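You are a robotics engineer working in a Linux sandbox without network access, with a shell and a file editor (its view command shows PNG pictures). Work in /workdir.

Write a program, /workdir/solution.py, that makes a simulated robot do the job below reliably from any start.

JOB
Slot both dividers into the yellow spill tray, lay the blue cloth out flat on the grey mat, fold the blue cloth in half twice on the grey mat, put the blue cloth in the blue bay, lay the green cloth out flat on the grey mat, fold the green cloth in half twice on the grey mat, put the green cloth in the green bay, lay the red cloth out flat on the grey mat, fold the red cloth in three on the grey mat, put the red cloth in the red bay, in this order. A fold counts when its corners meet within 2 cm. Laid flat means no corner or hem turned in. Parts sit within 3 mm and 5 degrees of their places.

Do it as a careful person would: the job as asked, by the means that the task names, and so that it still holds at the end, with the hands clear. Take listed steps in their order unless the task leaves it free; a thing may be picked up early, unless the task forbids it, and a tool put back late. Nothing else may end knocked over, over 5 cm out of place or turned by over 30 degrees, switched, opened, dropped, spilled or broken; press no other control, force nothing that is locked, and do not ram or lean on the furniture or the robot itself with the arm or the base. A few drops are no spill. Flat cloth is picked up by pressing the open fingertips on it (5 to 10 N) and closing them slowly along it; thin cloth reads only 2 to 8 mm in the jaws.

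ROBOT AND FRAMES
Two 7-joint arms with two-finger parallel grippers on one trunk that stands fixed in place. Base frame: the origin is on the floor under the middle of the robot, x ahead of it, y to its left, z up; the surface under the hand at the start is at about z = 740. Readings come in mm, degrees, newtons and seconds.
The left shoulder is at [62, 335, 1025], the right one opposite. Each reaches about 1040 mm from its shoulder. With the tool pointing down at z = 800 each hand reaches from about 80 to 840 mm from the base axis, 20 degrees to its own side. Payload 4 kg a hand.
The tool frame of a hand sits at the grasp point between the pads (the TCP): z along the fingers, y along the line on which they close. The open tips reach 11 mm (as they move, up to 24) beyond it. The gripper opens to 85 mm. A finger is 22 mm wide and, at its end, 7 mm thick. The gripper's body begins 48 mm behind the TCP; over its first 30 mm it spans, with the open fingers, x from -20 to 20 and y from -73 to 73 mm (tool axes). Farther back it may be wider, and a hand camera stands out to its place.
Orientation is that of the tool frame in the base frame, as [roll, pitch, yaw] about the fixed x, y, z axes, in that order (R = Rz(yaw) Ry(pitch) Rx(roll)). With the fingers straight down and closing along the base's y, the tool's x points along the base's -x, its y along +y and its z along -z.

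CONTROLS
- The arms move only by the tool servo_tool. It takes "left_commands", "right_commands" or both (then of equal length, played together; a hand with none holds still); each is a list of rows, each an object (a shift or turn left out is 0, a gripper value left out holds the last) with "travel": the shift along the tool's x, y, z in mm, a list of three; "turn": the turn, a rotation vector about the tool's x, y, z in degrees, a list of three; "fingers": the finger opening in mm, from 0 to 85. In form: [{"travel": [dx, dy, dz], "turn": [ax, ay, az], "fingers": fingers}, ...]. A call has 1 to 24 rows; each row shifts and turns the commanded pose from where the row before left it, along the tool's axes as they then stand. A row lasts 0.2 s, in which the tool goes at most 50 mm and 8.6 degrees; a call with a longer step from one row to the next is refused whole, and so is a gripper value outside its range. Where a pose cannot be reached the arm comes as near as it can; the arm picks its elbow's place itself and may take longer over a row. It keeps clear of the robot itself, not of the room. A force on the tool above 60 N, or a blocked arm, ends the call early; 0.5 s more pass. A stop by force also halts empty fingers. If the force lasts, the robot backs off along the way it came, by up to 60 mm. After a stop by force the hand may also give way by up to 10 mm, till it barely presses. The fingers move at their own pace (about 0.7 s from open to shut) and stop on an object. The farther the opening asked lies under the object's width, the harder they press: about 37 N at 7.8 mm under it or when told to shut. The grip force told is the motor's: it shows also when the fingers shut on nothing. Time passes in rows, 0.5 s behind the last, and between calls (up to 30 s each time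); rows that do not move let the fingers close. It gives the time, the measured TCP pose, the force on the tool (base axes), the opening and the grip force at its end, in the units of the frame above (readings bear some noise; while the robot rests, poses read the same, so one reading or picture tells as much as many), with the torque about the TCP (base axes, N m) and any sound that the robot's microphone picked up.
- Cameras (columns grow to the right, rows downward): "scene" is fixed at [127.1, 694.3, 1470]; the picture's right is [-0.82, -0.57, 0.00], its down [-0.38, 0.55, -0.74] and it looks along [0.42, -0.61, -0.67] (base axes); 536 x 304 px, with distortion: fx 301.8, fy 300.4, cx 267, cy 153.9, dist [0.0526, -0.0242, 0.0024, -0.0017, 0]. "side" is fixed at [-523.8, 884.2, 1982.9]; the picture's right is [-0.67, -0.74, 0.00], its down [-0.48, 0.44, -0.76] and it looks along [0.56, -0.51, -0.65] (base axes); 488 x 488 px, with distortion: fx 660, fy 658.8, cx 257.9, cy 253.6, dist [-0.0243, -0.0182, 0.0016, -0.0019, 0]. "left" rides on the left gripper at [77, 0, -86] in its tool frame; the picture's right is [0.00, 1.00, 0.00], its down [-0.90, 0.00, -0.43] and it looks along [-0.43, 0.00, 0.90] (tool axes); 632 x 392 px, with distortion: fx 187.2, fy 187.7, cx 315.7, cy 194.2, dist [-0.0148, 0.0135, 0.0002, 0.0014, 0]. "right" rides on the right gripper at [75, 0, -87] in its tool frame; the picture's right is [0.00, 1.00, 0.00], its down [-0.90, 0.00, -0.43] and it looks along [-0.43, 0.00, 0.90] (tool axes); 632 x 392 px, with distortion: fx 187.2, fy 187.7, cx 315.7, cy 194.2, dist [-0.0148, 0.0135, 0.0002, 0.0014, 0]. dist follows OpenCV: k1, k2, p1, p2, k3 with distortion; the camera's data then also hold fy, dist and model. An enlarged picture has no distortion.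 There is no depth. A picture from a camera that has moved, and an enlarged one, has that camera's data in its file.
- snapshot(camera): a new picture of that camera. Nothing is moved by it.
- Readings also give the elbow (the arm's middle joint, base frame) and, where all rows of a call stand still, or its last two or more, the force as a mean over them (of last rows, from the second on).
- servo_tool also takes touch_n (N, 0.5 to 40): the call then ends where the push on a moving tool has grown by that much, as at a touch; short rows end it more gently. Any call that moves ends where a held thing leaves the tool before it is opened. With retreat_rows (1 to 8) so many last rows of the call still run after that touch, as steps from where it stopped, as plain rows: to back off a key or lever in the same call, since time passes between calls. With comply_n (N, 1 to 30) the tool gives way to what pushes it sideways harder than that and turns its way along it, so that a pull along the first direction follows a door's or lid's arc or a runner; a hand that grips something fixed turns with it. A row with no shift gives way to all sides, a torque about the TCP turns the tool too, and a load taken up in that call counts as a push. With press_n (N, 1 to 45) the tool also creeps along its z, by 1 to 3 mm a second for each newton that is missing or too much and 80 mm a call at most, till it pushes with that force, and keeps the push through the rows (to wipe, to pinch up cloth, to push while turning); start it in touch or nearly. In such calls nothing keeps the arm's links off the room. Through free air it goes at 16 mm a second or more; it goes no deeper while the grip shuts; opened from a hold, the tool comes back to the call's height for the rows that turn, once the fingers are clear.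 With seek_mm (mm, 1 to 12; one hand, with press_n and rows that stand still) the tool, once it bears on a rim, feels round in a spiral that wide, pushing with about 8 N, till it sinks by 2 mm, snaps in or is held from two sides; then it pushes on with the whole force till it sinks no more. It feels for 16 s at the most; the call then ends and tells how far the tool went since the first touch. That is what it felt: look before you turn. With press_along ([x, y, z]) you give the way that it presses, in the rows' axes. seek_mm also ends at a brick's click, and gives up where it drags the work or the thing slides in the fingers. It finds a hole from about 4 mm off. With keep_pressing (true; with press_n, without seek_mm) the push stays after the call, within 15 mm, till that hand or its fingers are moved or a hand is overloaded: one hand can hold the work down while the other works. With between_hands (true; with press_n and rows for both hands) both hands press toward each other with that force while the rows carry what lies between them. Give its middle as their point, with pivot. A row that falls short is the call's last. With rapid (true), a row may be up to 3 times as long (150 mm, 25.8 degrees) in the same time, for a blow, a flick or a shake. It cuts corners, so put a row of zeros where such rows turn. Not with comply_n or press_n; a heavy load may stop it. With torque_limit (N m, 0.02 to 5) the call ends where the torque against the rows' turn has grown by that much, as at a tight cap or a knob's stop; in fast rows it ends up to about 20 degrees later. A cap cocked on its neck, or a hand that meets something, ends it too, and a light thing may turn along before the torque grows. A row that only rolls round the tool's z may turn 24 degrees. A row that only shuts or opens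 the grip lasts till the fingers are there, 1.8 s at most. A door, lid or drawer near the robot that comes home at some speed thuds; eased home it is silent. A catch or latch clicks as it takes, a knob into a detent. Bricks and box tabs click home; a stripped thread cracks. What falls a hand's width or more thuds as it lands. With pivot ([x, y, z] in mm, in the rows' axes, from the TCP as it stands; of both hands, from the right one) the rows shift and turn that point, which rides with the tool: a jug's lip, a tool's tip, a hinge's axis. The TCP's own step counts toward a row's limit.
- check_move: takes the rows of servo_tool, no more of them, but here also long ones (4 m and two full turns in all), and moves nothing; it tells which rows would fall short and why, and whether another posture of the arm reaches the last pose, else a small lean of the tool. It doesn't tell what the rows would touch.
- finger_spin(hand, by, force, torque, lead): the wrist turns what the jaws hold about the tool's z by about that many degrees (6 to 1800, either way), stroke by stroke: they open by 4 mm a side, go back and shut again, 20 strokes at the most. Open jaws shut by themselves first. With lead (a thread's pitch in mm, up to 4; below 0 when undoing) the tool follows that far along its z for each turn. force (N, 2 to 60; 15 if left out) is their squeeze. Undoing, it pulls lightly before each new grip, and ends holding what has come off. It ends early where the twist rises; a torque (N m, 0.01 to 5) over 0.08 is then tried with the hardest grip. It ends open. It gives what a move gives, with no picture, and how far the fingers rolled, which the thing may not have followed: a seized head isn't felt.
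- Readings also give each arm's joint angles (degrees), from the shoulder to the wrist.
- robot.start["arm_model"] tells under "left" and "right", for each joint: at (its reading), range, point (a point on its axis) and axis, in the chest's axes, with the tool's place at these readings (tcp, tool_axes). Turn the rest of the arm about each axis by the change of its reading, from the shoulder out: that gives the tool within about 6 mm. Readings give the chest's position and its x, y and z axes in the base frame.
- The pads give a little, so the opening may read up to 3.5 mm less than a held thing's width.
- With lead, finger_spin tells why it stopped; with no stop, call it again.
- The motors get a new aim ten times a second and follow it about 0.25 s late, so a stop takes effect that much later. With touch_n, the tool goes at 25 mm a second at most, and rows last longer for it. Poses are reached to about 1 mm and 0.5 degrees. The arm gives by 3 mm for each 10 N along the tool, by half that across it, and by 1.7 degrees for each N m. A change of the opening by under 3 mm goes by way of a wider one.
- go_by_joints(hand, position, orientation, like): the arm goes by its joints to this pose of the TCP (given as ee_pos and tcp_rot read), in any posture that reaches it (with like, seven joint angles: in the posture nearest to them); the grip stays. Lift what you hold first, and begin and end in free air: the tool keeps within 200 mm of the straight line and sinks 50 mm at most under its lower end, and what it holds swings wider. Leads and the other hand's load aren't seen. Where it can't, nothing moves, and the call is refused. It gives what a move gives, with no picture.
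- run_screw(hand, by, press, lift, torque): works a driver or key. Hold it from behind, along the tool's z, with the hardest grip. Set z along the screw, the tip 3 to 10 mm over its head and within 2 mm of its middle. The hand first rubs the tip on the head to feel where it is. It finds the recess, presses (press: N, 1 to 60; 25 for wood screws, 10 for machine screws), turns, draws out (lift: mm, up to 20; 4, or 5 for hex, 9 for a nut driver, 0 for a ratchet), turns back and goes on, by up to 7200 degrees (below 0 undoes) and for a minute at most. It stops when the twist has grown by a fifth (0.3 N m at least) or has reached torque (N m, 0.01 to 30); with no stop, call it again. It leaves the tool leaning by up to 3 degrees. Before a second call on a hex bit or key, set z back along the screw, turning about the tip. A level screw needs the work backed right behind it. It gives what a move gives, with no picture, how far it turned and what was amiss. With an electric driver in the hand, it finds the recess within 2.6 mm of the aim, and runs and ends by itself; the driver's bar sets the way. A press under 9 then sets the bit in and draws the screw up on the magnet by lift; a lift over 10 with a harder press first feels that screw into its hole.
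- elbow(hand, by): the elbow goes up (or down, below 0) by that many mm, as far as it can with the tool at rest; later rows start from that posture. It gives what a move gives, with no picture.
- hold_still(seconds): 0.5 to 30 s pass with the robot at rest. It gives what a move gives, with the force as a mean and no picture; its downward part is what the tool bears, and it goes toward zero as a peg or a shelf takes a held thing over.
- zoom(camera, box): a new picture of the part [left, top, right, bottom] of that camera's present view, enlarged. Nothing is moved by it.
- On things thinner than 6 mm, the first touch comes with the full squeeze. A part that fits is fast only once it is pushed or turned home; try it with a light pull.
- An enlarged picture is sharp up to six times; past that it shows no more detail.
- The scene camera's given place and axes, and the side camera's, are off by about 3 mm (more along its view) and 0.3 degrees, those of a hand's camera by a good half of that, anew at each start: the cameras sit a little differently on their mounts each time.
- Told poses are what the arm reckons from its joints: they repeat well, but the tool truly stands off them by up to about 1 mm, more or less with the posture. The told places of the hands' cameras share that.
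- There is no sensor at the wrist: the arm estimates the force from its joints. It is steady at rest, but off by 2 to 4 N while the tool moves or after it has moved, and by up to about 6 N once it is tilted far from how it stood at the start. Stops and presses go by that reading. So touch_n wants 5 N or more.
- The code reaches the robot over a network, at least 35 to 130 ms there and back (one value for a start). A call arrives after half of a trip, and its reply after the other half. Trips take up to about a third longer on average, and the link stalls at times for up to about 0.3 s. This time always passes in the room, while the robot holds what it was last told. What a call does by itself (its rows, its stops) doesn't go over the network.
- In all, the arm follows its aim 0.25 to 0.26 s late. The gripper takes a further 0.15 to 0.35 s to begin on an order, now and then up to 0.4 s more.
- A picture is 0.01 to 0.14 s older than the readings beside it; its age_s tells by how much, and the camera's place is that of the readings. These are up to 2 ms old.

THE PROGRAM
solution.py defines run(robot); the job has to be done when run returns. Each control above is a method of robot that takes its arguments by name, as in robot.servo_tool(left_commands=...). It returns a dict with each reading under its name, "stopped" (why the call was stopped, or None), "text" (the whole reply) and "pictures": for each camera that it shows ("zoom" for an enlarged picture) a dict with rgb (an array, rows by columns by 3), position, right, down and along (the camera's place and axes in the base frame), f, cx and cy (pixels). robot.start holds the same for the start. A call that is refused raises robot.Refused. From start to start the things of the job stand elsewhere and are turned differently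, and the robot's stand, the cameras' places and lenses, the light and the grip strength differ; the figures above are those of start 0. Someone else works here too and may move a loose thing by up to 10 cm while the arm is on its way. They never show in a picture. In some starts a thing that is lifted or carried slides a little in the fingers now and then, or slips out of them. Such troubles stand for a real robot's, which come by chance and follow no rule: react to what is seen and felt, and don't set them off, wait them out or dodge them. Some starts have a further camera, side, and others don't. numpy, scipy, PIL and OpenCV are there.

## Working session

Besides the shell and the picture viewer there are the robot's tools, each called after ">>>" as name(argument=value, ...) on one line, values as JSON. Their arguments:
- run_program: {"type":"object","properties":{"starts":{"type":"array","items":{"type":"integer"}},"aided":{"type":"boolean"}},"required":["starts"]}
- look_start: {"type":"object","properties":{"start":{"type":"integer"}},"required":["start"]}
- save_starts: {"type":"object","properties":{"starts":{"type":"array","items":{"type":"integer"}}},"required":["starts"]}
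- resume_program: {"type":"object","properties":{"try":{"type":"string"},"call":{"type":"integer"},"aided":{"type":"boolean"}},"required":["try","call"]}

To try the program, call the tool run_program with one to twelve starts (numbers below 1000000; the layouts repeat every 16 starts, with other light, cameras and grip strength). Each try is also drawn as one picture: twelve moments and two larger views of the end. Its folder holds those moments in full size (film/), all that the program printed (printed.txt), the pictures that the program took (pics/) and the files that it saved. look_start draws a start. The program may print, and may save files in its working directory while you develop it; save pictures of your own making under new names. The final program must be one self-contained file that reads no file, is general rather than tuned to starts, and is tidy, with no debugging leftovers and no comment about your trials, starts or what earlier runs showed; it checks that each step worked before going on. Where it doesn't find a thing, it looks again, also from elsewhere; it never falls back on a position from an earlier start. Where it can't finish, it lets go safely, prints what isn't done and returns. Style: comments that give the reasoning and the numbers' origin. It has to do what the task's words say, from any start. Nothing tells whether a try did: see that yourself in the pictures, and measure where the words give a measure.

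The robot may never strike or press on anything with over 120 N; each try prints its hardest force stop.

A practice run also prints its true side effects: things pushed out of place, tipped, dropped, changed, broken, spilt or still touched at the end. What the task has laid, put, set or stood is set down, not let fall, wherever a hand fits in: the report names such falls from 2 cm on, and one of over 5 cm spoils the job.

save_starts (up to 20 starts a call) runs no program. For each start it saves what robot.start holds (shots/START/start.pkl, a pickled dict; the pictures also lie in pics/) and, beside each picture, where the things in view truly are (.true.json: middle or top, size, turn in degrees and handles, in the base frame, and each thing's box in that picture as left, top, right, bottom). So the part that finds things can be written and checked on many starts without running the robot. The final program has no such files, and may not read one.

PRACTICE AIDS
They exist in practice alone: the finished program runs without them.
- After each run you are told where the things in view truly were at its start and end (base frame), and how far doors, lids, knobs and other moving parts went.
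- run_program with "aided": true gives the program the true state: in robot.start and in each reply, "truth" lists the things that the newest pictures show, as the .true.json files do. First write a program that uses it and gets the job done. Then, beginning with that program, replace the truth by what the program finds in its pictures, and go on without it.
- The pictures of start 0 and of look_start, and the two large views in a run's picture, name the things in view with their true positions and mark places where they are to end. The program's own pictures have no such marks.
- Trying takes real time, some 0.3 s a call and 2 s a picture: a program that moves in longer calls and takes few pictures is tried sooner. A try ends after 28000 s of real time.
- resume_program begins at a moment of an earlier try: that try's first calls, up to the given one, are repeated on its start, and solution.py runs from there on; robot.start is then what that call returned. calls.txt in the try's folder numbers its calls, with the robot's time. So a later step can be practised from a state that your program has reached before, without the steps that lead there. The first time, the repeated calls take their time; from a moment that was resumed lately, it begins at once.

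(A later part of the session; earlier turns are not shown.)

View /tmp/m_right.png

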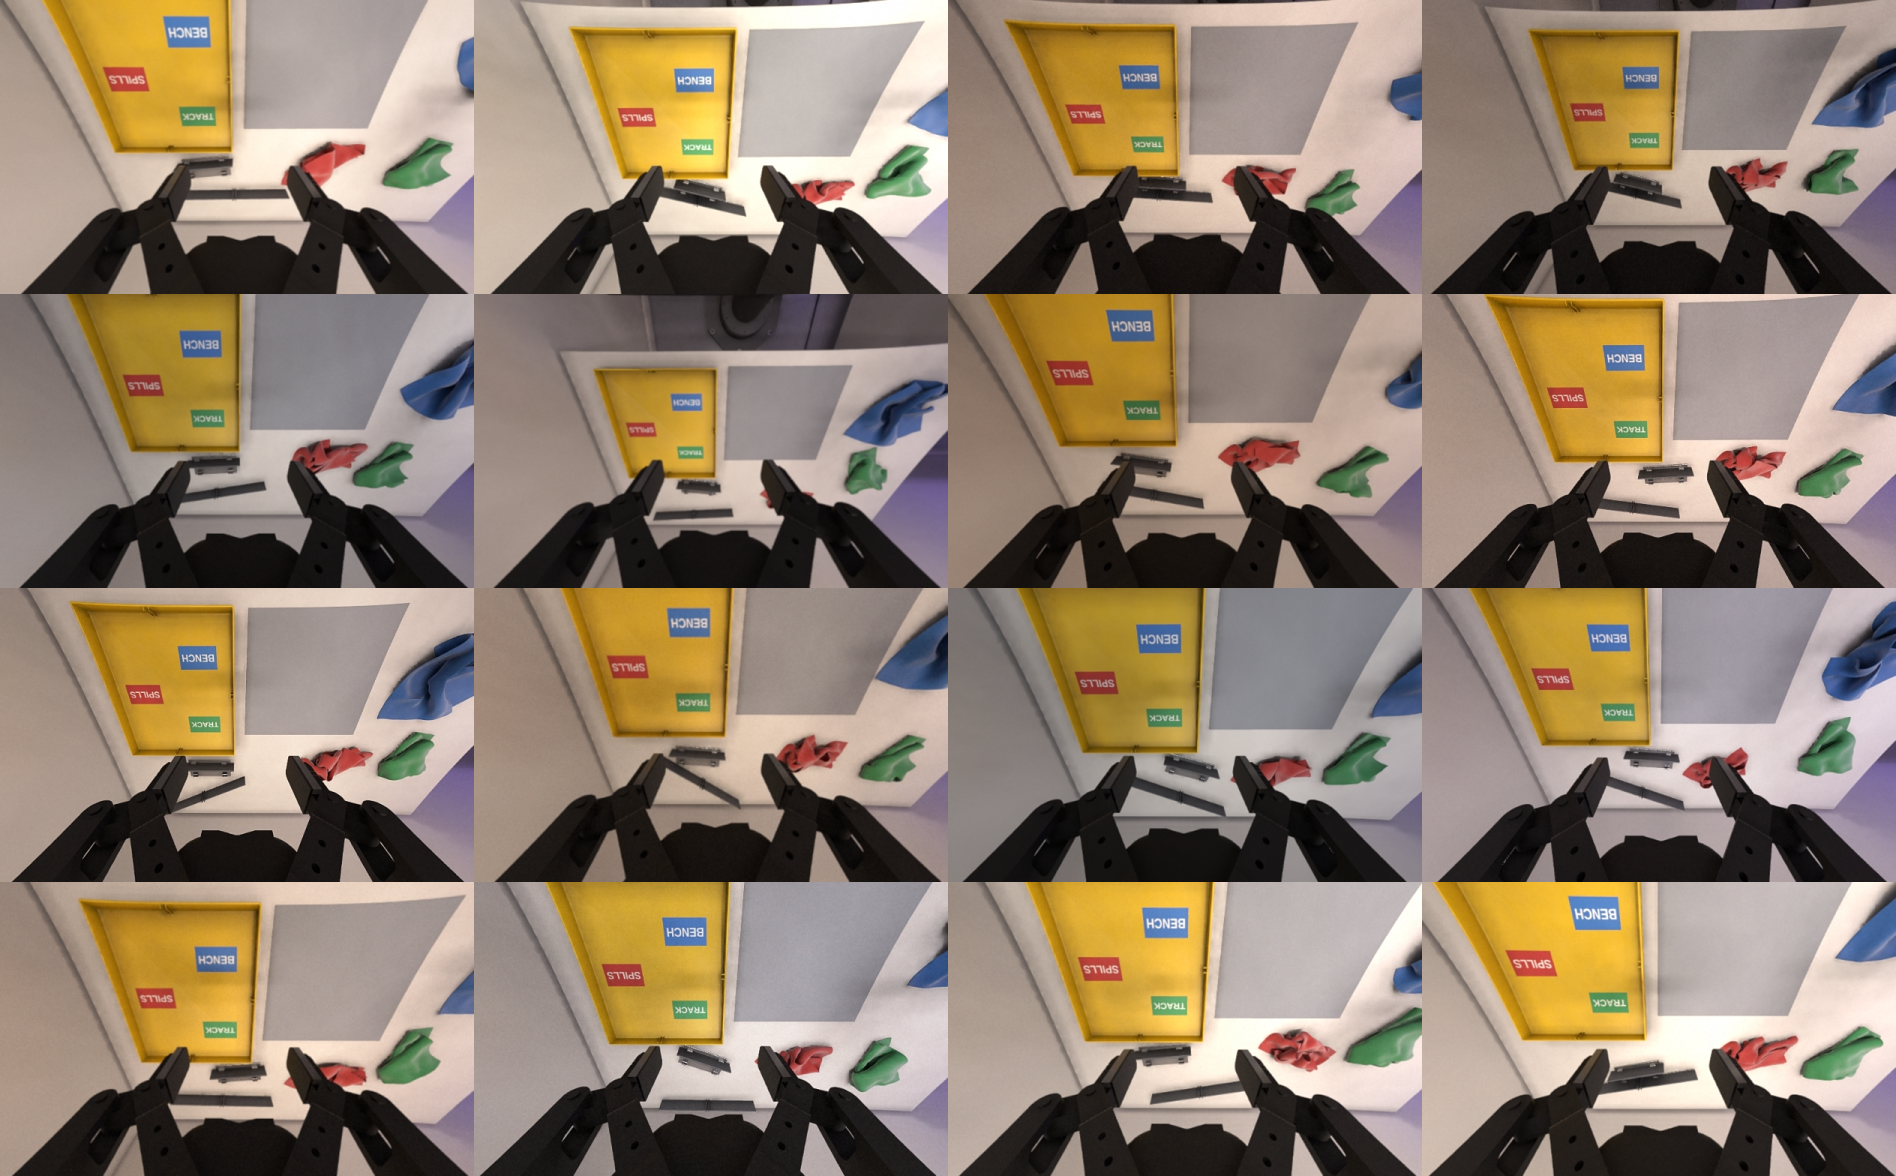

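View /tmp/m_scene.png

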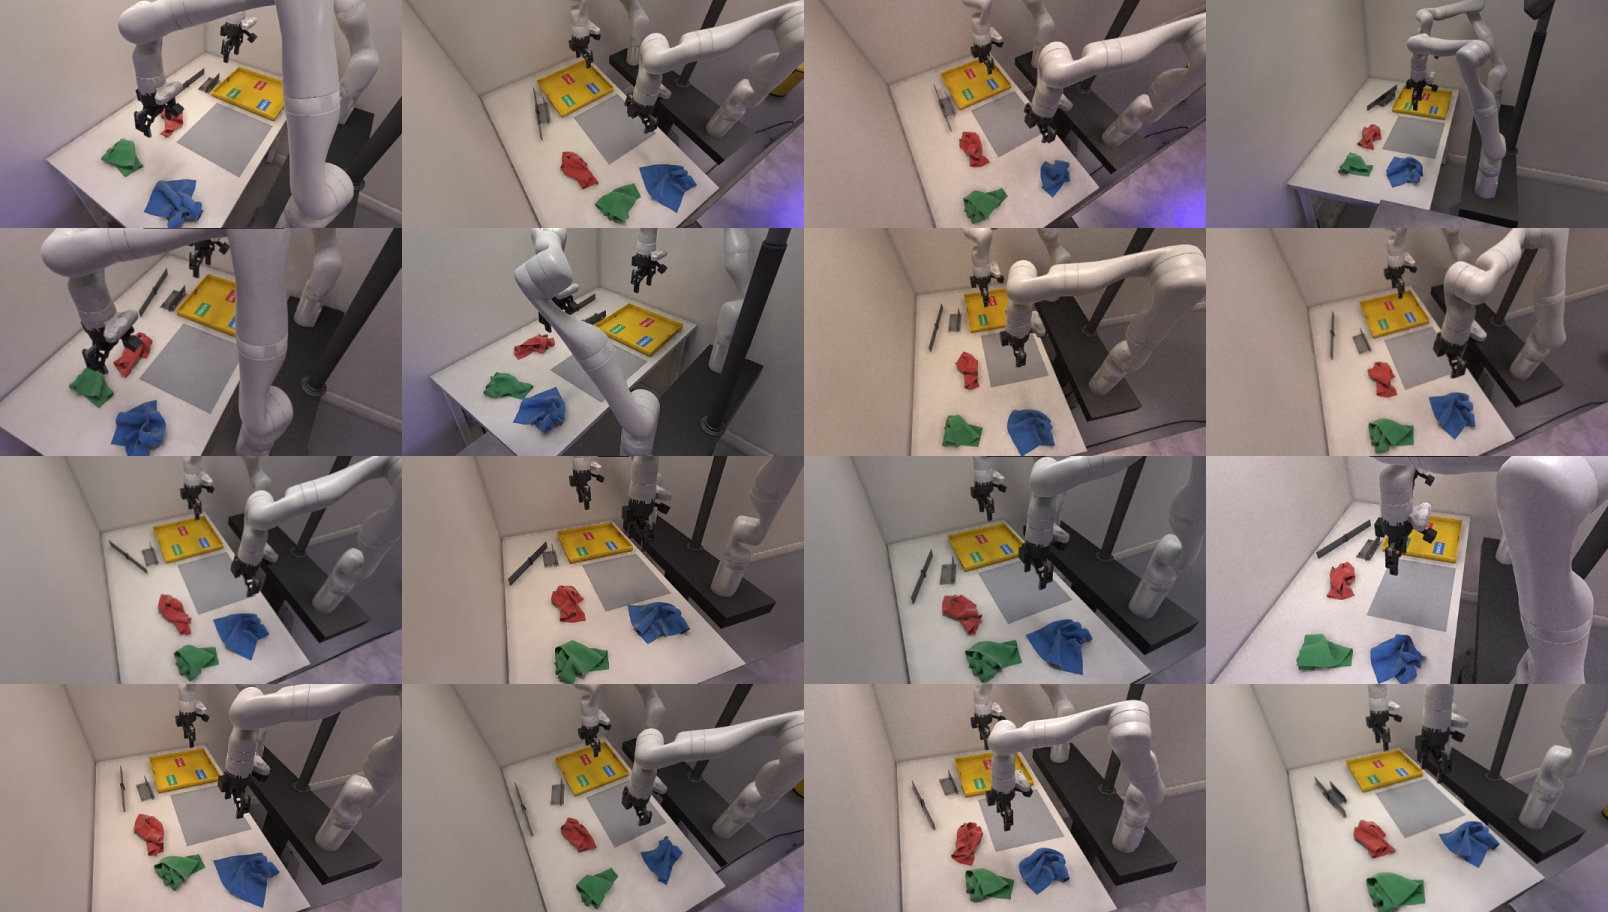

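```bash
mkdir -p /workdir/dev; cd /workdir; cat > dev/base.py <<'E'
import numpy as np, cv2, pickle, time
from scipy.spatial.transform import Rotation as Rot

def down(yaw, lean=0.0):
    """Fingers down, camera side toward yaw+180; lean tips the fingers toward yaw."""
    return (Rot.from_euler('z', yaw, degrees=True) * Rot.from_euler('y', -lean, degrees=True)).as_matrix() @ np.diag([-1., 1, -1])

class Bot:
    def __init__(s, robot):
        s.r = robot
        s.last = robot.start
        s.cmd = {}
        for h in ('left', 'right'): s.sync(h)
    def pos(s, h): return np.array(s.last[h + '_ee_pos'], float)
    def rot(s, h): return Rot.from_euler('xyz', s.last[h + '_tcp_rot'], degrees=True).as_matrix()
    def sync(s, h): s.cmd[h] = (s.pos(h), s.rot(h))
    def go(s, goals, step=45., turn=8., fingers=None, n=None, **kw):
        N = 1
        for h, (p, R) in goals.items():
            p0, R0 = s.cmd[h]
            N = max(N, int(np.ceil(np.linalg.norm(np.array(p) - p0) / step)), int(np.ceil(np.degrees(Rot.from_matrix(R0.T @ R).magnitude()) / turn)))
        if n: N = max(N, n)
        rows = {}
        for h, (p, R) in goals.items():
            p0, R0 = s.cmd[h]
            rv = Rot.from_matrix(R0.T @ R).as_rotvec()
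            d = (np.array(p) - p0) / N
            rr = []
            for i in range(N):
                Ri = R0 @ Rot.from_rotvec(rv * i / N).as_matrix()
                row = {'travel': (Ri.T @ d).tolist(), 'turn': np.degrees(rv / N).tolist()}
                if fingers is not None: row['fingers'] = fingers
                rr.append(row)
            rows[h] = rr
        for i in range(0, N, 24):
            s.last = s.r.servo_tool(**{h + '_commands': rr[i:i + 24] for h, rr in rows.items()}, **kw)
            if s.last['stopped']: break
        for h, (p, R) in goals.items():
            if s.last['stopped']: s.sync(h)
            else: s.cmd[h] = (np.array(p, float), R)
        return s.last
E
cat dev/base.py > solution.py; cat >> solution.py <<'E'
def run(robot):
    b = Bot(robot)
    T = {t['name']: t for t in robot.start['truth']}
    print(robot.start['truth'])
    t0=time.time()
    tr = np.array(T['spill tray']['centre'])
    r = b.go({'right': (tr + [60, 0, 230], down(0, -25))})
    print(r['text'], list(r['pictures']), time.time()-t0)
    r = robot.snapshot(camera='right'); print(r['text'], list(r['pictures']), time.time()-t0)
    r = b.go({'right': (tr + [150, 0, 70], down(0, 0))}); print(r['text'], time.time()-t0)
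    r = robot.snapshot(camera='right')
    r = robot.zoom(camera='right', box=[266, 100, 366, 200]); print(r['text'], {k:v for k,v in r['pictures']['zoom'].items() if k!='rgb'}, r['pictures']['zoom']['rgb'].shape, time.time()-t0)
    r = b.go({'right': (tr + [0, 110, 90], down(90, 0))}); print(r['text'], time.time()-t0)
    r = robot.snapshot(camera='right')
    st = np.array(T['divider stand']['centre'])
    r = b.go({'right': (st + [0, 0, 130], down(0, 0))}); print(r['text'], time.time()-t0)
    r = robot.snapshot(camera='right')
    r = robot.zoom(camera='right', box=[216, 80, 416, 220])
    r = b.go({'right': (st + [0, 0, 130], down(90, 0))}); print(r['text'], time.time()-t0)
    r = robot.snapshot(camera='right')
    r = robot.zoom(camera='right', box=[216, 80, 416, 220])
    st = np.array(T['long divider']['centre'])
    r = b.go({'right': (st + [0, 0, 90], down(0, 0))}); print(r['text'], time.time()-t0)
    r = robot.snapshot(camera='right')
    r = robot.zoom(camera='right', box=[266, 120, 366, 220])
    print(time.time()-t0)
E
```

```text
(no output)
```

>>> run_program(starts=[0], aided=true)

```text
start 0: the program ran to its end; ended at 14 s after 16 calls; force stops 0; side effects: none; picture: runs/002_start0/film.png
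truly, at the start (base frame, mm): long divider middle [787.0, -132.0, 760.0], turned -90.0 degrees; short divider middle [673.0, -217.0, 765.0], turned -84.0 degrees; blue cloth middle [387.0, 435.0, 757.0], its own corners [[378.0, 500.0, 741.0], [314.0, 404.0, 743.0], [398.0, 325.0, 743.0], [471.0, 517.0, 741.0]], 36% lying open; grey mat top [425.0, 60.0, 741.0], turned -90.0 degrees; blue bay top [369.0, -222.0, 744.0], turned -90.0 degrees; green cloth middle [704.0, 400.0, 755.0], its own corners [[713.0, 438.0, 741.0], [775.0, 392.0, 741.0], [700.0, 462.0, 773.0], [620.0, 463.0, 741.0]], 26% lying open; green bay top [540.0, -222.0, 744.0], turned -90.0 degrees; red cloth middle [686.0, 115.0, 758.0], its own corners [[669.0, 129.0, 741.0], [765.0, 20.0, 742.0], [666.0, 57.0, 781.0], [664.0, 231.0, 742.0]], 27% lying open; red bay top [455.0, -374.0, 744.0], turned -90.0 degrees; spill tray middle [455.0, -290.0, 757.0], turned -90.0 degrees; divider stand middle [694.0, -214.0, 748.0], turned -84.0 degrees
truly, at the end (base frame, mm): long divider middle [787.0, -132.0, 760.0], turned -90.0 degrees; short divider middle [673.0, -217.0, 765.0], turned -84.0 degrees; blue cloth middle [387.0, 435.0, 757.0], its own corners [[378.0, 500.0, 741.0], [314.0, 404.0, 743.0], [398.0, 325.0, 743.0], [471.0, 517.0, 741.0]], 36% lying open; grey mat top [425.0, 60.0, 741.0], turned -90.0 degrees; blue bay top [369.0, -222.0, 744.0], turned -90.0 degrees; green cloth middle [704.0, 400.0, 755.0], its own corners [[713.0, 438.0, 741.0], [775.0, 392.0, 741.0], [700.0, 462.0, 773.0], [620.0, 463.0, 741.0]], 26% lying open; green bay top [540.0, -222.0, 744.0], turned -90.0 degrees; red cloth middle [686.0, 115.0, 758.0], its own corners [[669.0, 129.0, 741.0], [765.0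, 20.0, 742.0], [666.0, 57.0, 781.0], [664.0, 231.0, 742.0]], 27% lying open; red bay top [455.0, -374.0, 744.0], turned -90.0 degrees; divider stand middle [694.0, -214.0, 748.0], turned -84.0 degrees; spill tray middle [455.0, -290.0, 757.0], turned -90.0 degrees
0.2, -159.4]
left_elbow: [238.0, 257.1, 1399.2]
right_ee_pos: [693.6, -214.5, 875.7]
right_tcp_rot: [-179.9, -0.5, 179.9]
right_contact_force: [0.5, -0.2, 0.0]
right_torque: [-0.13, -0.04, 0.1]
right_finger_gap: 85.2
right_finger_force: 0.0
right_joint angles: [-8.0, 66.2, -61.7, 49.0, 53.5, 86.9, 146.2]
right_elbow: [438.0, -392.0, 1200.0]
right joints allow a turn about the tool's z of: [350.0, -30.0]
the right upper arm leant on something, up to 7 N
chest position: [-0.0, 0.1, 1024.9]
chest axes: [[1.0, 0.0, 0.0], [0.0, 1.0, 0.0], [0.0, 0.0, 1.0]]
stops so far: 1 13.905911445617676
time_s: 11.1
left_ee_pos: [517.1, 355.0, 981.6]
left_tcp_rot: [-180.0, 0.0, 179.9]
left_contact_force: [-2.1, -0.6, 0.3]
left_torque: [0.07, -0.32, 0.06]
left_finger_gap: 85.2
left_finger_force: 0.1
left_joint angles: [24.3, 26.6, 41.6, 90.1, -18.4, 70.3, -159.4]
left_elbow: [238.0, 257.1, 1399.2]
right_ee_pos: [692.2, -216.1, 875.3]
right_tcp_rot: [179.9, 0.1, -143.5]
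right_contact_force: [-0.9, 0.6, -0.9]
right_torque: [-0.18, -0.12, 0.22]
right_finger_gap: 85.2
right_finger_force: 0.1
right_joint angles: [-8.7, 84.9, -112.6, 50.7, 100.6, 110.6, 175.4]
right_elbow: [472.0, -407.9, 1067.9]
right hand out of reach, approached as far as the arm can: row 6 (row 6: joint 7 at its end (1 is at the shoulder); short by 2.0 mm and 8.0 degrees)
right joints allow a turn about the tool's z of: [350.0, 0.0]
chest position: [-0.0, 0.1, 1024.9]
chest axes: [[1.0, -0.0001, 0.0], [0.0001, 1.0, 0.0], [0.0, 0.0, 1.0]]
stops so far: 1 19.140249013900757
time_s: 13.8
left_ee_pos: [517.1, 355.0, 981.6]
left_tcp_rot: [-180.0, 0.0, 179.9]
left_contact_force: [-1.2, 0.1, -0.6]
left_torque: [0.08, -0.15, 0.04]
left_finger_gap: 85.2
left_finger_force: 0.0
left_joint angles: [24.3, 26.7, 41.6, 90.1, -18.4, 70.3, -159.4]
left_elbow: [238.0, 257.1, 1399.2]
right_ee_pos: [776.7, -235.2, 855.6]
right_tcp_rot: [179.5, 0.0, 152.4]
right_contact_force: [0.5, -0.1, 0.7]
right_torque: [-0.03, 0.14, 0.17]
right_finger_gap: 85.2
right_finger_force: 0.0
right_joint angles: [7.8, 80.0, -95.7, 1.4, 95.1, 99.8, 143.2]
right_elbow: [471.0, -286.1, 1103.8]
right hand out of reach, approached as far as the arm can: row 9 (row 9: joint 4 at its end (1 is at the shoulder); short by 6.0 mm and 3.0 degrees)
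right joints allow a turn about the tool's z of: [310.0, -30.0]
chest position: [-0.0, 0.1, 1024.9]
chest axes: [[1.0, 0.0, 0.0], [0.0, 1.0, 0.0], [0.0, 0.0, 1.0]]
stops so far: 1 26.652848958969116
28.594061851501465
```

```bash
cd /workdir; ls
```

```text
dev
pics
runs
shots
solution.py
start0
```

```bash
cd /workdir; ls -R runs; cat runs/002_start0/calls.txt | cut -c1-300; grep -v -e '^left' -e chest runs/002_start0/printed.txt | cut -c1-400 | head -70
```

```text
runs:
002_start0

runs/002_start0:
calls.txt
film
film.png
pics
printed.txt
solution.py

runs/002_start0/film:
00_0s.png
01_0s.png
02_6s.png
03_6s.png
04_6s.png
05_6s.png
06_11s.png
07_11s.png
08_11s.png
09_11s.png
10_14s.png
11_14s.png

runs/002_start0/pics:
000_left.json
000_left.png
000_right.json
000_right.png
000_scene.json
000_scene.png
000_side.json
000_side.png
002_right.json
002_right.png
004_right.json
004_right.png
005_zoom.json
005_zoom.png
008_right.json
008_right.png
010_right.json
010_right.png
011_zoom.json
011_zoom.png
014_right.json
014_right.png
015_zoom.json
015_zoom.png
017_right.json
017_right.png
018_zoom.json
018_zoom.png
1 1.6 s servo_tool
2 1.6 s snapshot
3 3.3 s servo_tool
4 3.4 s snapshot
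5 3.4 s zoom
6 5.9 s servo_tool
7 6.0 s snapshot
8 8.1 s servo_tool
9 8.4 s snapshot
10 8.4 s zoom
11 11.1 s servo_tool
12 11.1 s snapshot
13 11.2 s zoom
14 13.8 s servo_tool
15 13.9 s snapshot
16 13.9 s zoom
[{'name': 'long divider', 'centre': [787.0, -132.0, 760.0], 'size': [340.0, 16.0, 40.0], 'yaw': -90.0, 'tilt': 0, 'foot_top_z': [740.0, 780.0]}, {'name': 'short divider', 'centre': [673.0, -217.0, 765.0], 'size': [164.0, 4.0, 40.0], 'yaw': -84.0, 'tilt': 0, 'foot_top_z': [745.0, 785.0]}, {'name': 'blue cloth', 'centre': [387.0, 435.0, 757.0], 'corners': [[501.0, 435.0, 748.0], [359.0, 516.0, 762.0
time_s: 1.6
right_ee_pos: [515.0, -289.8, 986.6]
right_tcp_rot: [179.7, -25.0, -179.7]
right_contact_force: [1.6, -0.6, 1.6]
right_torque: [0.04, 0.07, 0.12]
right_finger_gap: 85.2
right_finger_force: 0.0
right_joint angles: [-12.4, 46.8, -37.3, 60.2, 17.9, 104.1, 160.0]
right_elbow: [355.9, -401.9, 1315.9]
right joints allow a turn about the tool's z of: [360.0, -30.0]
taken ['right'] 3.1462745666503906
time_s: 3.3
right_ee_pos: [605.6, -289.3, 827.1]
right_tcp_rot: [179.9, -0.2, -180.0]
right_contact_force: [0.4, -0.6, 0.3]
right_torque: [0.01, 0.03, 0.09]
right_finger_gap: 85.2
right_finger_force: 0.0
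right_joint angles: [-14.3, 49.9, -34.2, 81.0, 30.1, 58.5, 153.6]
right_elbow: [367.9, -414.9, 1299.1]
right joints allow a turn about the tool's z of: [360.0, -40.0]
3.89 times; it has an f, cx and cy of its own {'position': array([ 530.1, -289.5,  913.3]), 'right': array([1.3e-03, 1.0e+00, 3.0e-04]), 'down': array([ 0.9041, -0.0013,  0.4275]), 'along': array([ 4.275e-01, -2.000e-04, -9.041e-01]), 'f': 728.1, 'cx': 315.1, 'cy': 366.8, 'age_s': 0.031} (389, 632, 3) 6.830885171890259
time_s: 5.9
right_ee_pos: [500.3, -211.7, 844.8]
right_tcp_rot: [-179.3, 0.1, -116.5]
right_contact_force: [0.7, 0.1, 1.1]
right_torque: [-0.06, 0.06, 0.02]
right_finger_gap: 85.2
right_finger_force: 0.0
right_joint angles: [-25.0, 60.5, -76.8, 100.2, 62.7, 73.5, 175.7]
right_elbow: [384.8, -493.0, 1238.0]
right joints allow a turn about the tool's z of: [360.0, 0.0]
the right upper arm leant on something, up to 29 N
stops so far: 1
stopped in row 10 (right hand): the arm was blocked (upper arm on something outside); the commanded pose is now the measured one 10.189836740493774
time_s: 8.1
right_ee_pos: [693.6, -214.5, 875.7]
right_tcp_rot: [-179.9, -0.5, 179.9]
right_contact_force: [0.5, -0.2, 0.0]
right_torque: [-0.13, -0.04, 0.1]
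right_finger_gap: 85.2
right_finger_force: 0.0
right_joint angles: [-8.0, 66.2, -61.7, 49.0, 53.5, 86.9, 146.2]
right_elbow: [438.0, -392.0, 1200.0]
right joints allow a turn about the tool's z of: [350.0, -30.0]
the right upper arm leant on something, up to 7 N
stops so far: 1 13.905911445617676
time_s: 11.1
right_ee_pos: [692.2, -216.1, 875.3]
right_tcp_rot: [179.9, 0.1, -143.5]
right_contact_force: [-0.9, 0.6, -0.9]
right_torque: [-0.18, -0.12, 0.22]
right_finger_gap: 85.2
right_finger_force: 0.1
right_joint angles: [-8.7, 84.9, -112.6, 50.7, 100.6, 110.6, 175.4]
right_elbow: [472.0, -407.9, 1067.9]
right hand out of reach, approached as far as the arm can: row 6 (row 6: joint 7 at its end (1 is at the shoulder); short by 2.0 mm and 8.0 degrees)
right joints allow a turn about the tool's z of: [350.0, 0.0]
stops so far: 1 19.140249013900757
time_s: 13.8
right_ee_pos: [776.7, -235.2, 855.6]
right_tcp_rot: [179.5, 0.0, 152.4]
right_contact_force: [0.5, -0.1, 0.7]
right_torque: [-0.03, 0.14, 0.17]
right_finger_gap: 85.2
right_finger_force: 0.0
right_joint angles: [7.8, 80.0, -95.7, 1.4, 95.1, 99.8, 143.2]
right_elbow: [471.0, -286.1, 1103.8]
right hand out of reach, approached as far as the arm can: row 9 (row 9: joint 4 at its end (1 is at the shoulder); short by 6.0 mm and 3.0 degrees)
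```

View /workdir/runs/002_start0/film.png

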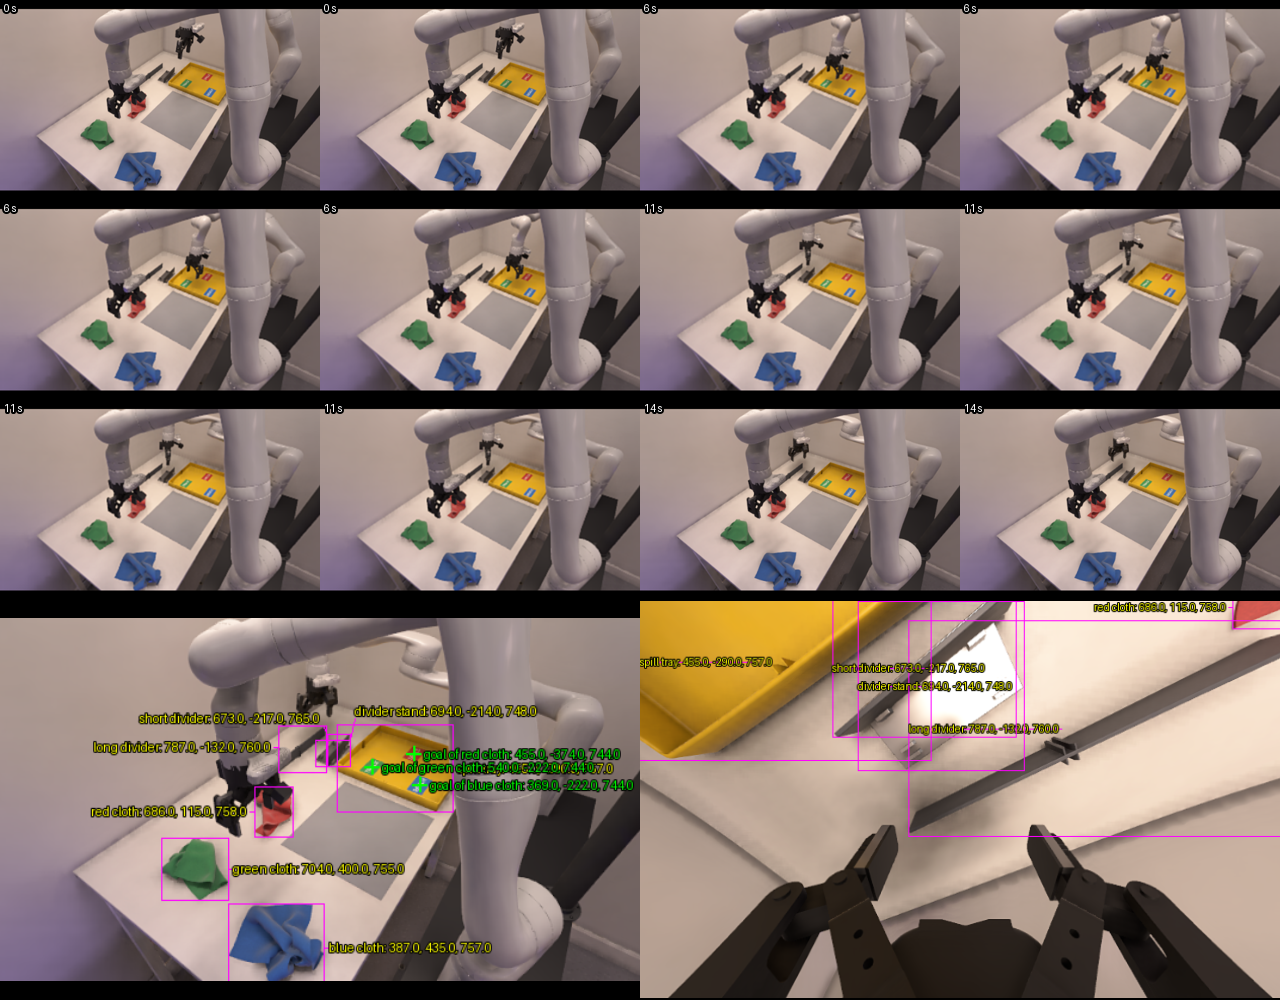

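```bash
cd /workdir; cat > dev/mont.py <<'E'
import sys,cv2,numpy as np
# usage: mont.py out cols scale files...
out,cols,sc=sys.argv[1],int(sys.argv[2]),float(sys.argv[3])
ims=[]
for f in sys.argv[4:]:
    im=cv2.imread(f)
    im=cv2.resize(im,None,fx=sc,fy=sc,interpolation=cv2.INTER_AREA if sc<1 else cv2.INTER_CUBIC)
    cv2.putText(im,f.split('/')[-1][:-4],(3,14),0,0.45,(0,0,0),3);cv2.putText(im,f.split('/')[-1][:-4],(3,14),0,0.45,(255,255,255),1)
    ims.append(im)
H=max(i.shape[0] for i in ims);W=max(i.shape[1] for i in ims)
rows=(len(ims)+cols-1)//cols
m=np.zeros((rows*H,cols*W,3),np.uint8)
for k,i in enumerate(ims): m[k//cols*H:k//cols*H+i.shape[0],k%cols*W:k%cols*W+i.shape[1]]=i
cv2.imwrite(out,m)
E
python3 dev/mont.py /tmp/m.png 3 1 runs/002_start0/pics/0{02,04,05,08,10,11,14,15,18}_*.png
```

```text
(no output)
```

View /tmp/m.png

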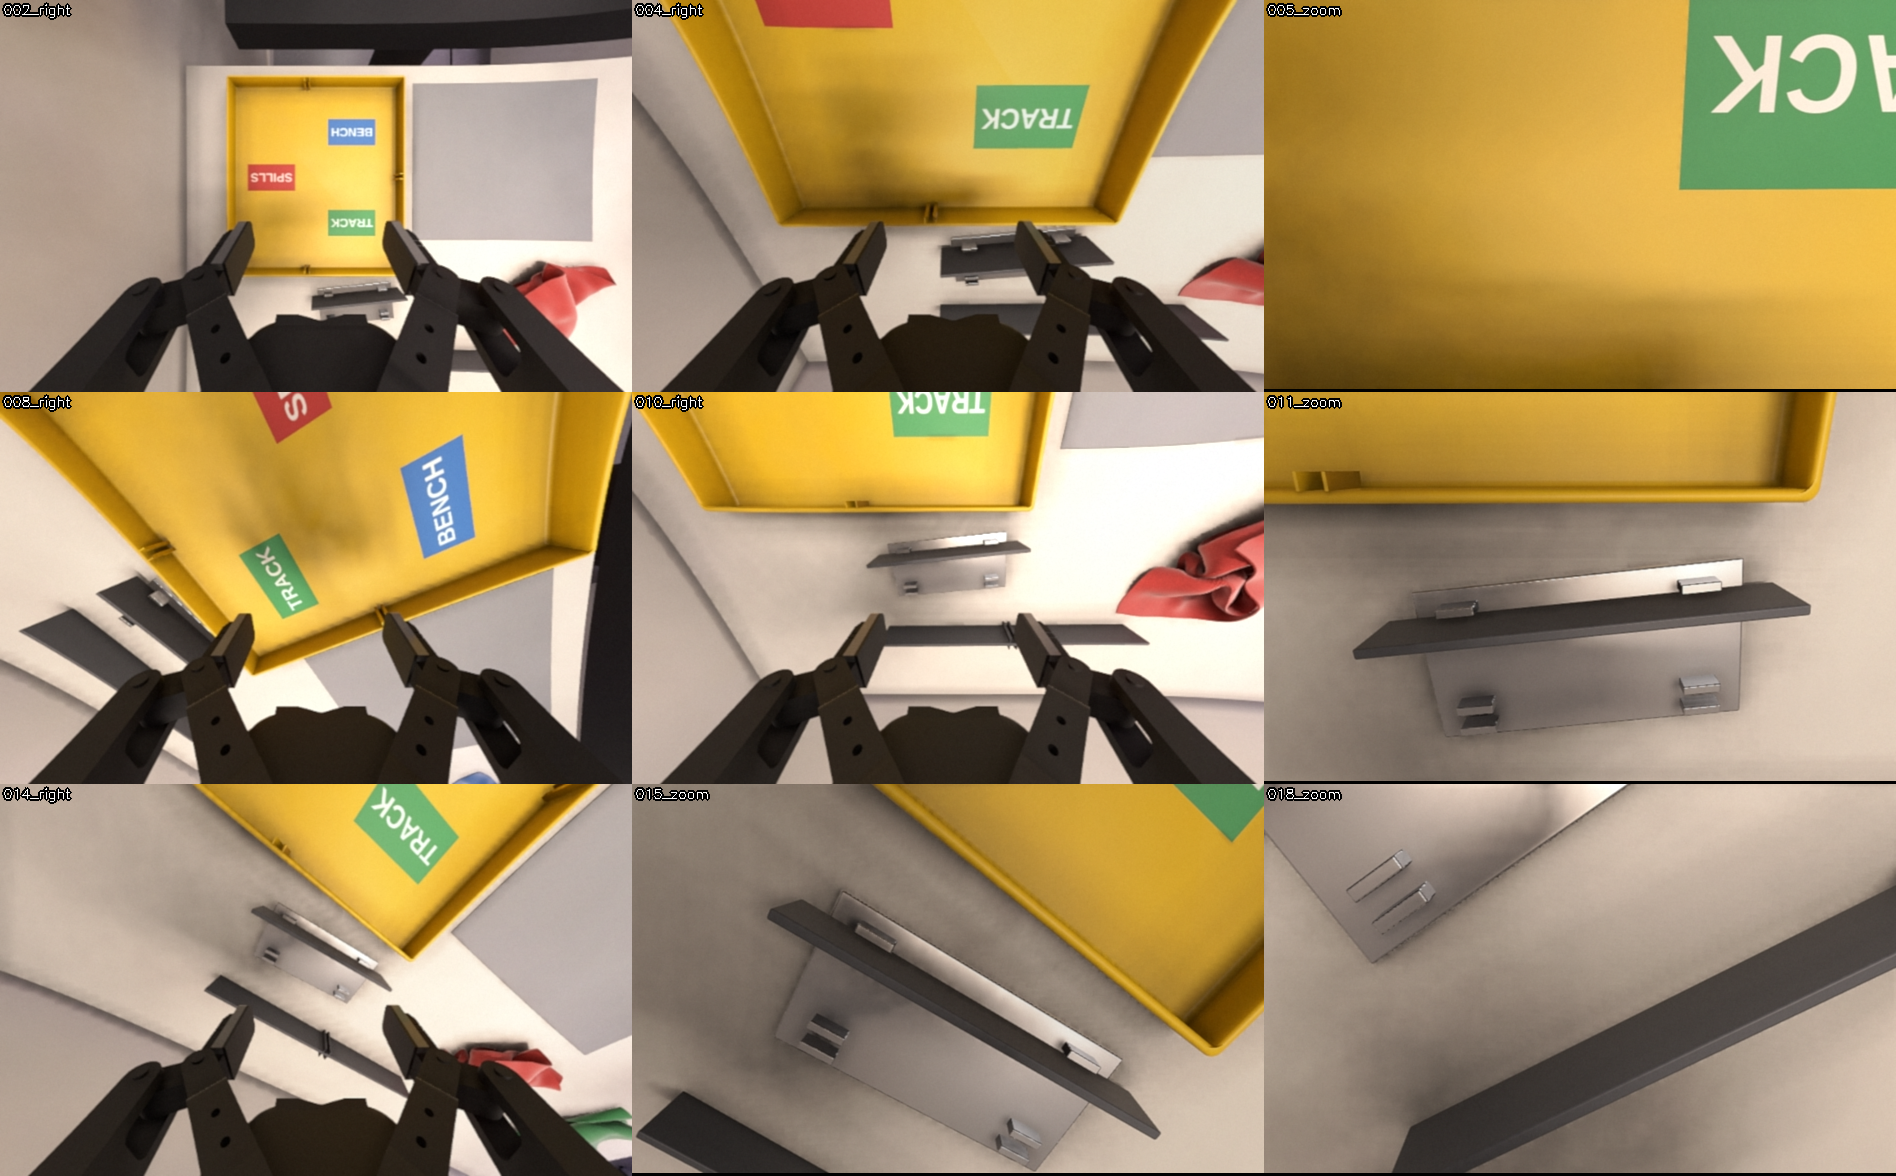

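```bash
cd /workdir; cat > dev/kin.py <<'E'
import numpy as np, pickle
from scipy.spatial.transform import Rotation as Rot
class Chain:
    def __init__(s, start, h):
        m = start['arm_model'][h]
        s.at=np.array(m['at']); s.pt=np.array(m['point'])+start['chest position']; s.ax=np.array(m['axis']); s.ax/=np.linalg.norm(s.ax,axis=1)[:,None]
        s.tcp=np.array(m['tcp'])+start['chest position']; s.R=np.array(m['tool_axes']).T; s.rng=np.array(m['range'])
    def fk(s,q):
        R=np.eye(3); t=np.zeros(3); P=[];A=[]
        for i in range(7):
            p=R@s.pt[i]+t; a=R@s.ax[i]; P.append(p);A.append(a)
            Q=Rot.from_rotvec(a*np.radians(q[i]-s.at[i])).as_matrix()
            R=Q@R; t=Q@(t-p)+p
        return R@s.tcp+t, R@s.R, np.array(P), np.array(A)
    def ik(s,p,R,q0,fix3=None):
        q=np.array(q0,float)
        if fix3 is not None: q[2]=fix3
        for it in range(100):
            pp,RR,P,A=s.fk(q)
            e=np.r_[p-pp,200*Rot.from_matrix(R@RR.T).as_rotvec()]
            if np.linalg.norm(e)<0.05: break
            J=np.vstack([np.cross(A,pp-P).T,200*A.T])
            if fix3 is not None: J[:,2]=0
            dq=J.T@np.linalg.solve(J@J.T+25*np.eye(6),e)
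            dq*=min(1,0.3/np.abs(dq).max())
            q+=np.degrees(dq)
        return q,np.linalg.norm(e),P[3]
if __name__=='__main__':
    from base import down
    st=pickle.load(open('/workdir/shots/0/start.pkl','rb'))
    np.set_printoptions(precision=0,suppress=True)
    for h in ['left','right']:
        c=Chain(st,h)
        p,R,P,A=c.fk([0]*7); print(h,p,P,A,R)
        for p in [(425,60,750),(300,0,750),(800,0,750),(890,-280,770),(800,300,750),(425,60,1200),(425,60,1300)]:
            for yaw in (90,180,270):
                print(h,p,yaw,*c.ik(np.array(p),down(yaw),[0,30,0,80,0,70,0],0))
E
cd dev; python3 kin.py
```

```text
left [  60.  329. 2070.] [[  60.  330.  897.]
 [  60.  335. 1025.]
 [  60.  342. 1235.]
 [  60.  335. 1446.]
 [  60.  329. 1654.]
 [  60.  329. 1760.]
 [  60.  329. 1928.]] [[ 0.  0. -1.]
 [-0.  1.  0.]
 [ 0.  0.  1.]
 [ 0.  1.  0.]
 [-0. -0.  1.]
 [ 0.  1.  0.]
 [-0. -0.  1.]] [[-1. -0. -0.]
 [ 0. -1. -0.]
 [-0. -0.  1.]]
left (425, 60, 750) 90 [ 36.  44.   0. 105.   0.  31.  54.] 0.0007505960802307342 [ 298.  162. 1328.]
left (425, 60, 750) 180 [ 36.  44.   0. 105.   0.  31. -36.] 0.000497308368859068 [ 298.  162. 1328.]
left (425, 60, 750) 270 [  36.   44.    0.  105.    0.   31. -126.] 0.0005883250179332255 [ 298.  162. 1328.]
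left (300, 0, 750) 90 [ 54.  41.   0. 114.  -0.  25.  36.] 0.001478052838222924 [ 226.  112. 1344.]
left (300, 0, 750) 180 [ 54.  41.   0. 114.   0.  25. -54.] 0.001467508425120696 [ 226.  112. 1344.]
left (300, 0, 750) 270 [  54.   41.    0.  114.    0.   25. -144.] 0.0010943786326381823 [ 226.  112. 1344.]
left (800, 0, 750) 90 [ 24.  94.   0. -15.   0.  98.  66.] 63.106191204022124 [ 446.  164. 1050.]
left (800, 0, 750) 180 [ 24.  83.   0.   9.   0.  86. -24.] 69.60952649092036 [ 447.  164. 1019.]
left (800, 0, 750) 270 [  24.   81.    0.   16.    0.   80. -114.] 59.28811759996354 [ 447.  164. 1039.]
left (890, -280, 770) 90 [36. 80.  0. 16. -0. 67. 53.] 218.08839574777448 [ 403.   86. 1042.]
left (890, -280, 770) 180 [ 36.  80.   0.  16.   0.  67. -36.] 218.61840131207623 [ 402.   86. 1042.]
left (890, -280, 770) 270 [  36.   85.    0.    4.    0.   83. -125.] 259.0298887872968 [ 402.   86. 1004.]
left (800, 300, 750) 90 [ 2. 85.  0.  6.  0. 89. 88.] 7.171167102104684 [ 481.  319. 1018.]
left (800, 300, 750) 180 [ 2. 88.  0. -1.  0. 93. -2.] 9.147307980301278 [ 476.  319. 1087.]
left (800, 300, 750) 270 [  2.  82.   0.  13.   0.  85. -92.] 6.000912590385066 [ 481.  319. 1034.]
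left (425, 60, 1200) 90 [ 36.  21.   0.  51.   0. 107.  54.] 0.014311844809247338 [ 187.  243. 1417.]
left (425, 60, 1200) 180 [ 36.  21.   0.  51.   0. 107. -36.] 0.00022872238188463128 [ 187.  243. 1417.]
left (425, 60, 1200) 270 [  36.   21.    0.   51.    0.  107. -126.] 0.003238721557892775 [ 187.  243. 1417.]
left (425, 60, 1300) 90 [ 36.  36.   0.   3.   0. 140.  54.] 6.153615345280975 [ 290.  168. 1338.]
left (425, 60, 1300) 180 [ 36.  41.   0.  -9.   0. 147. -36.] 5.97091769443576 [ 258.  191. 1369.]
left (425, 60, 1300) 270 [  36.   35.    0.    5.   -0.  139. -126.] 4.868201316798274 [ 272.  181. 1356.]
right [  60. -329. 2069.] [[  60. -330.  897.]
 [  60. -335. 1025.]
 [  60. -342. 1235.]
 [  60. -335. 1446.]
 [  60. -329. 1654.]
 [  60. -329. 1760.]
 [  60. -329. 1927.]] [[ 0.  0.  1.]
 [-0.  1.  0.]
 [ 0.  0. -1.]
 [-0.  1. -0.]
 [ 0. -0. -1.]
 [-0.  1. -0.]
 [-0. -0. -1.]] [[-1.  0.  0.]
 [-0. -1.  0.]
 [ 0.  0.  1.]]
right (425, 60, 750) 90 [  47.   50.    0.   88.    0.   42. -137.] 0.03042225525171937 [ 286.  -98. 1293.]
right (425, 60, 750) 180 [ 47.  50.   0.  88.   0.  42. -47.] 0.004129203751745874 [ 286.  -98. 1293.]
right (425, 60, 750) 270 [47. 50.  0. 88.  0. 42. 43.] 0.004091381852169597 [ 286.  -98. 1293.]
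right (300, 0, 750) 90 [  54.   41.    0.  114.    0.   25. -144.] 0.00109454271029195 [ 226. -112. 1344.]
right (300, 0, 750) 180 [ 54.  41.   0. 114.   0.  25. -54.] 0.0014374478075344804 [ 226. -112. 1344.]
right (300, 0, 750) 270 [ 54.  41.   0. 114.   0.  25.  36.] 0.0014648143126191815 [ 226. -112. 1344.]
right (800, 0, 750) 90 [  24.   81.    0.   16.   -0.   80. -114.] 59.261974677257065 [ 447. -164. 1039.]
right (800, 0, 750) 180 [ 24.  83.   0.  10.   0.  85. -24.] 69.18984769003445 [ 447. -164. 1020.]
right (800, 0, 750) 270 [ 24.  94.   0. -15.  -0.  98.  66.] 63.026906840902 [ 446. -164. 1050.]
right (890, -280, 770) 90 [  3.  90.   0.  -8.   0.  97. -93.] 90.01563761478526 [ 477. -311. 1080.]
right (890, -280, 770) 180 [ 3. 81.  0. 12.  0. 85. -3.] 87.31085500306038 [ 480. -311. 1037.]
right (890, -280, 770) 270 [  3.  91.   0. -12.   0.  98.  87.] 87.12172780259458 [ 478. -311. 1068.]
right (800, 300, 750) 90 [  40.   83.    0.   12.    0.   80. -130.] 211.78533056377614 [ 384.  -62. 1023.]
right (800, 300, 750) 180 [ 40.  93.   0. -13.   0.  93. -40.] 209.13451925467317 [ 384.  -63. 1054.]
right (800, 300, 750) 270 [ 40.  93.   0. -13.  -0.  93.  49.] 209.11207991236358 [ 384.  -63. 1054.]
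right (425, 60, 1200) 90 [  47.   38.    0.   23.   -0.  119. -137.] 0.03342633546087179 [ 242. -144. 1356.]
right (425, 60, 1200) 180 [ 47.  38.   0.  23.  -0. 119. -47.] 0.002193791194358604 [ 242. -144. 1356.]
right (425, 60, 1200) 270 [ 47.  38.   0.  23.  -0. 119.  43.] 0.0024782565047649138 [ 242. -144. 1356.]
right (425, 60, 1300) 90 [  47.   39.    0.    7.   -0.  133. -137.] 56.504827784257905 [ 273. -111. 1314.]
right (425, 60, 1300) 180 [ 47.  46.   0.  -8.  -0. 142. -47.] 55.9527405650705 [ 243. -143. 1355.]
right (425, 60, 1300) 270 [ 47.  46.   0.  -8.  -0. 142.  43.] 55.952832755094825 [ 243. -144. 1355.]
```

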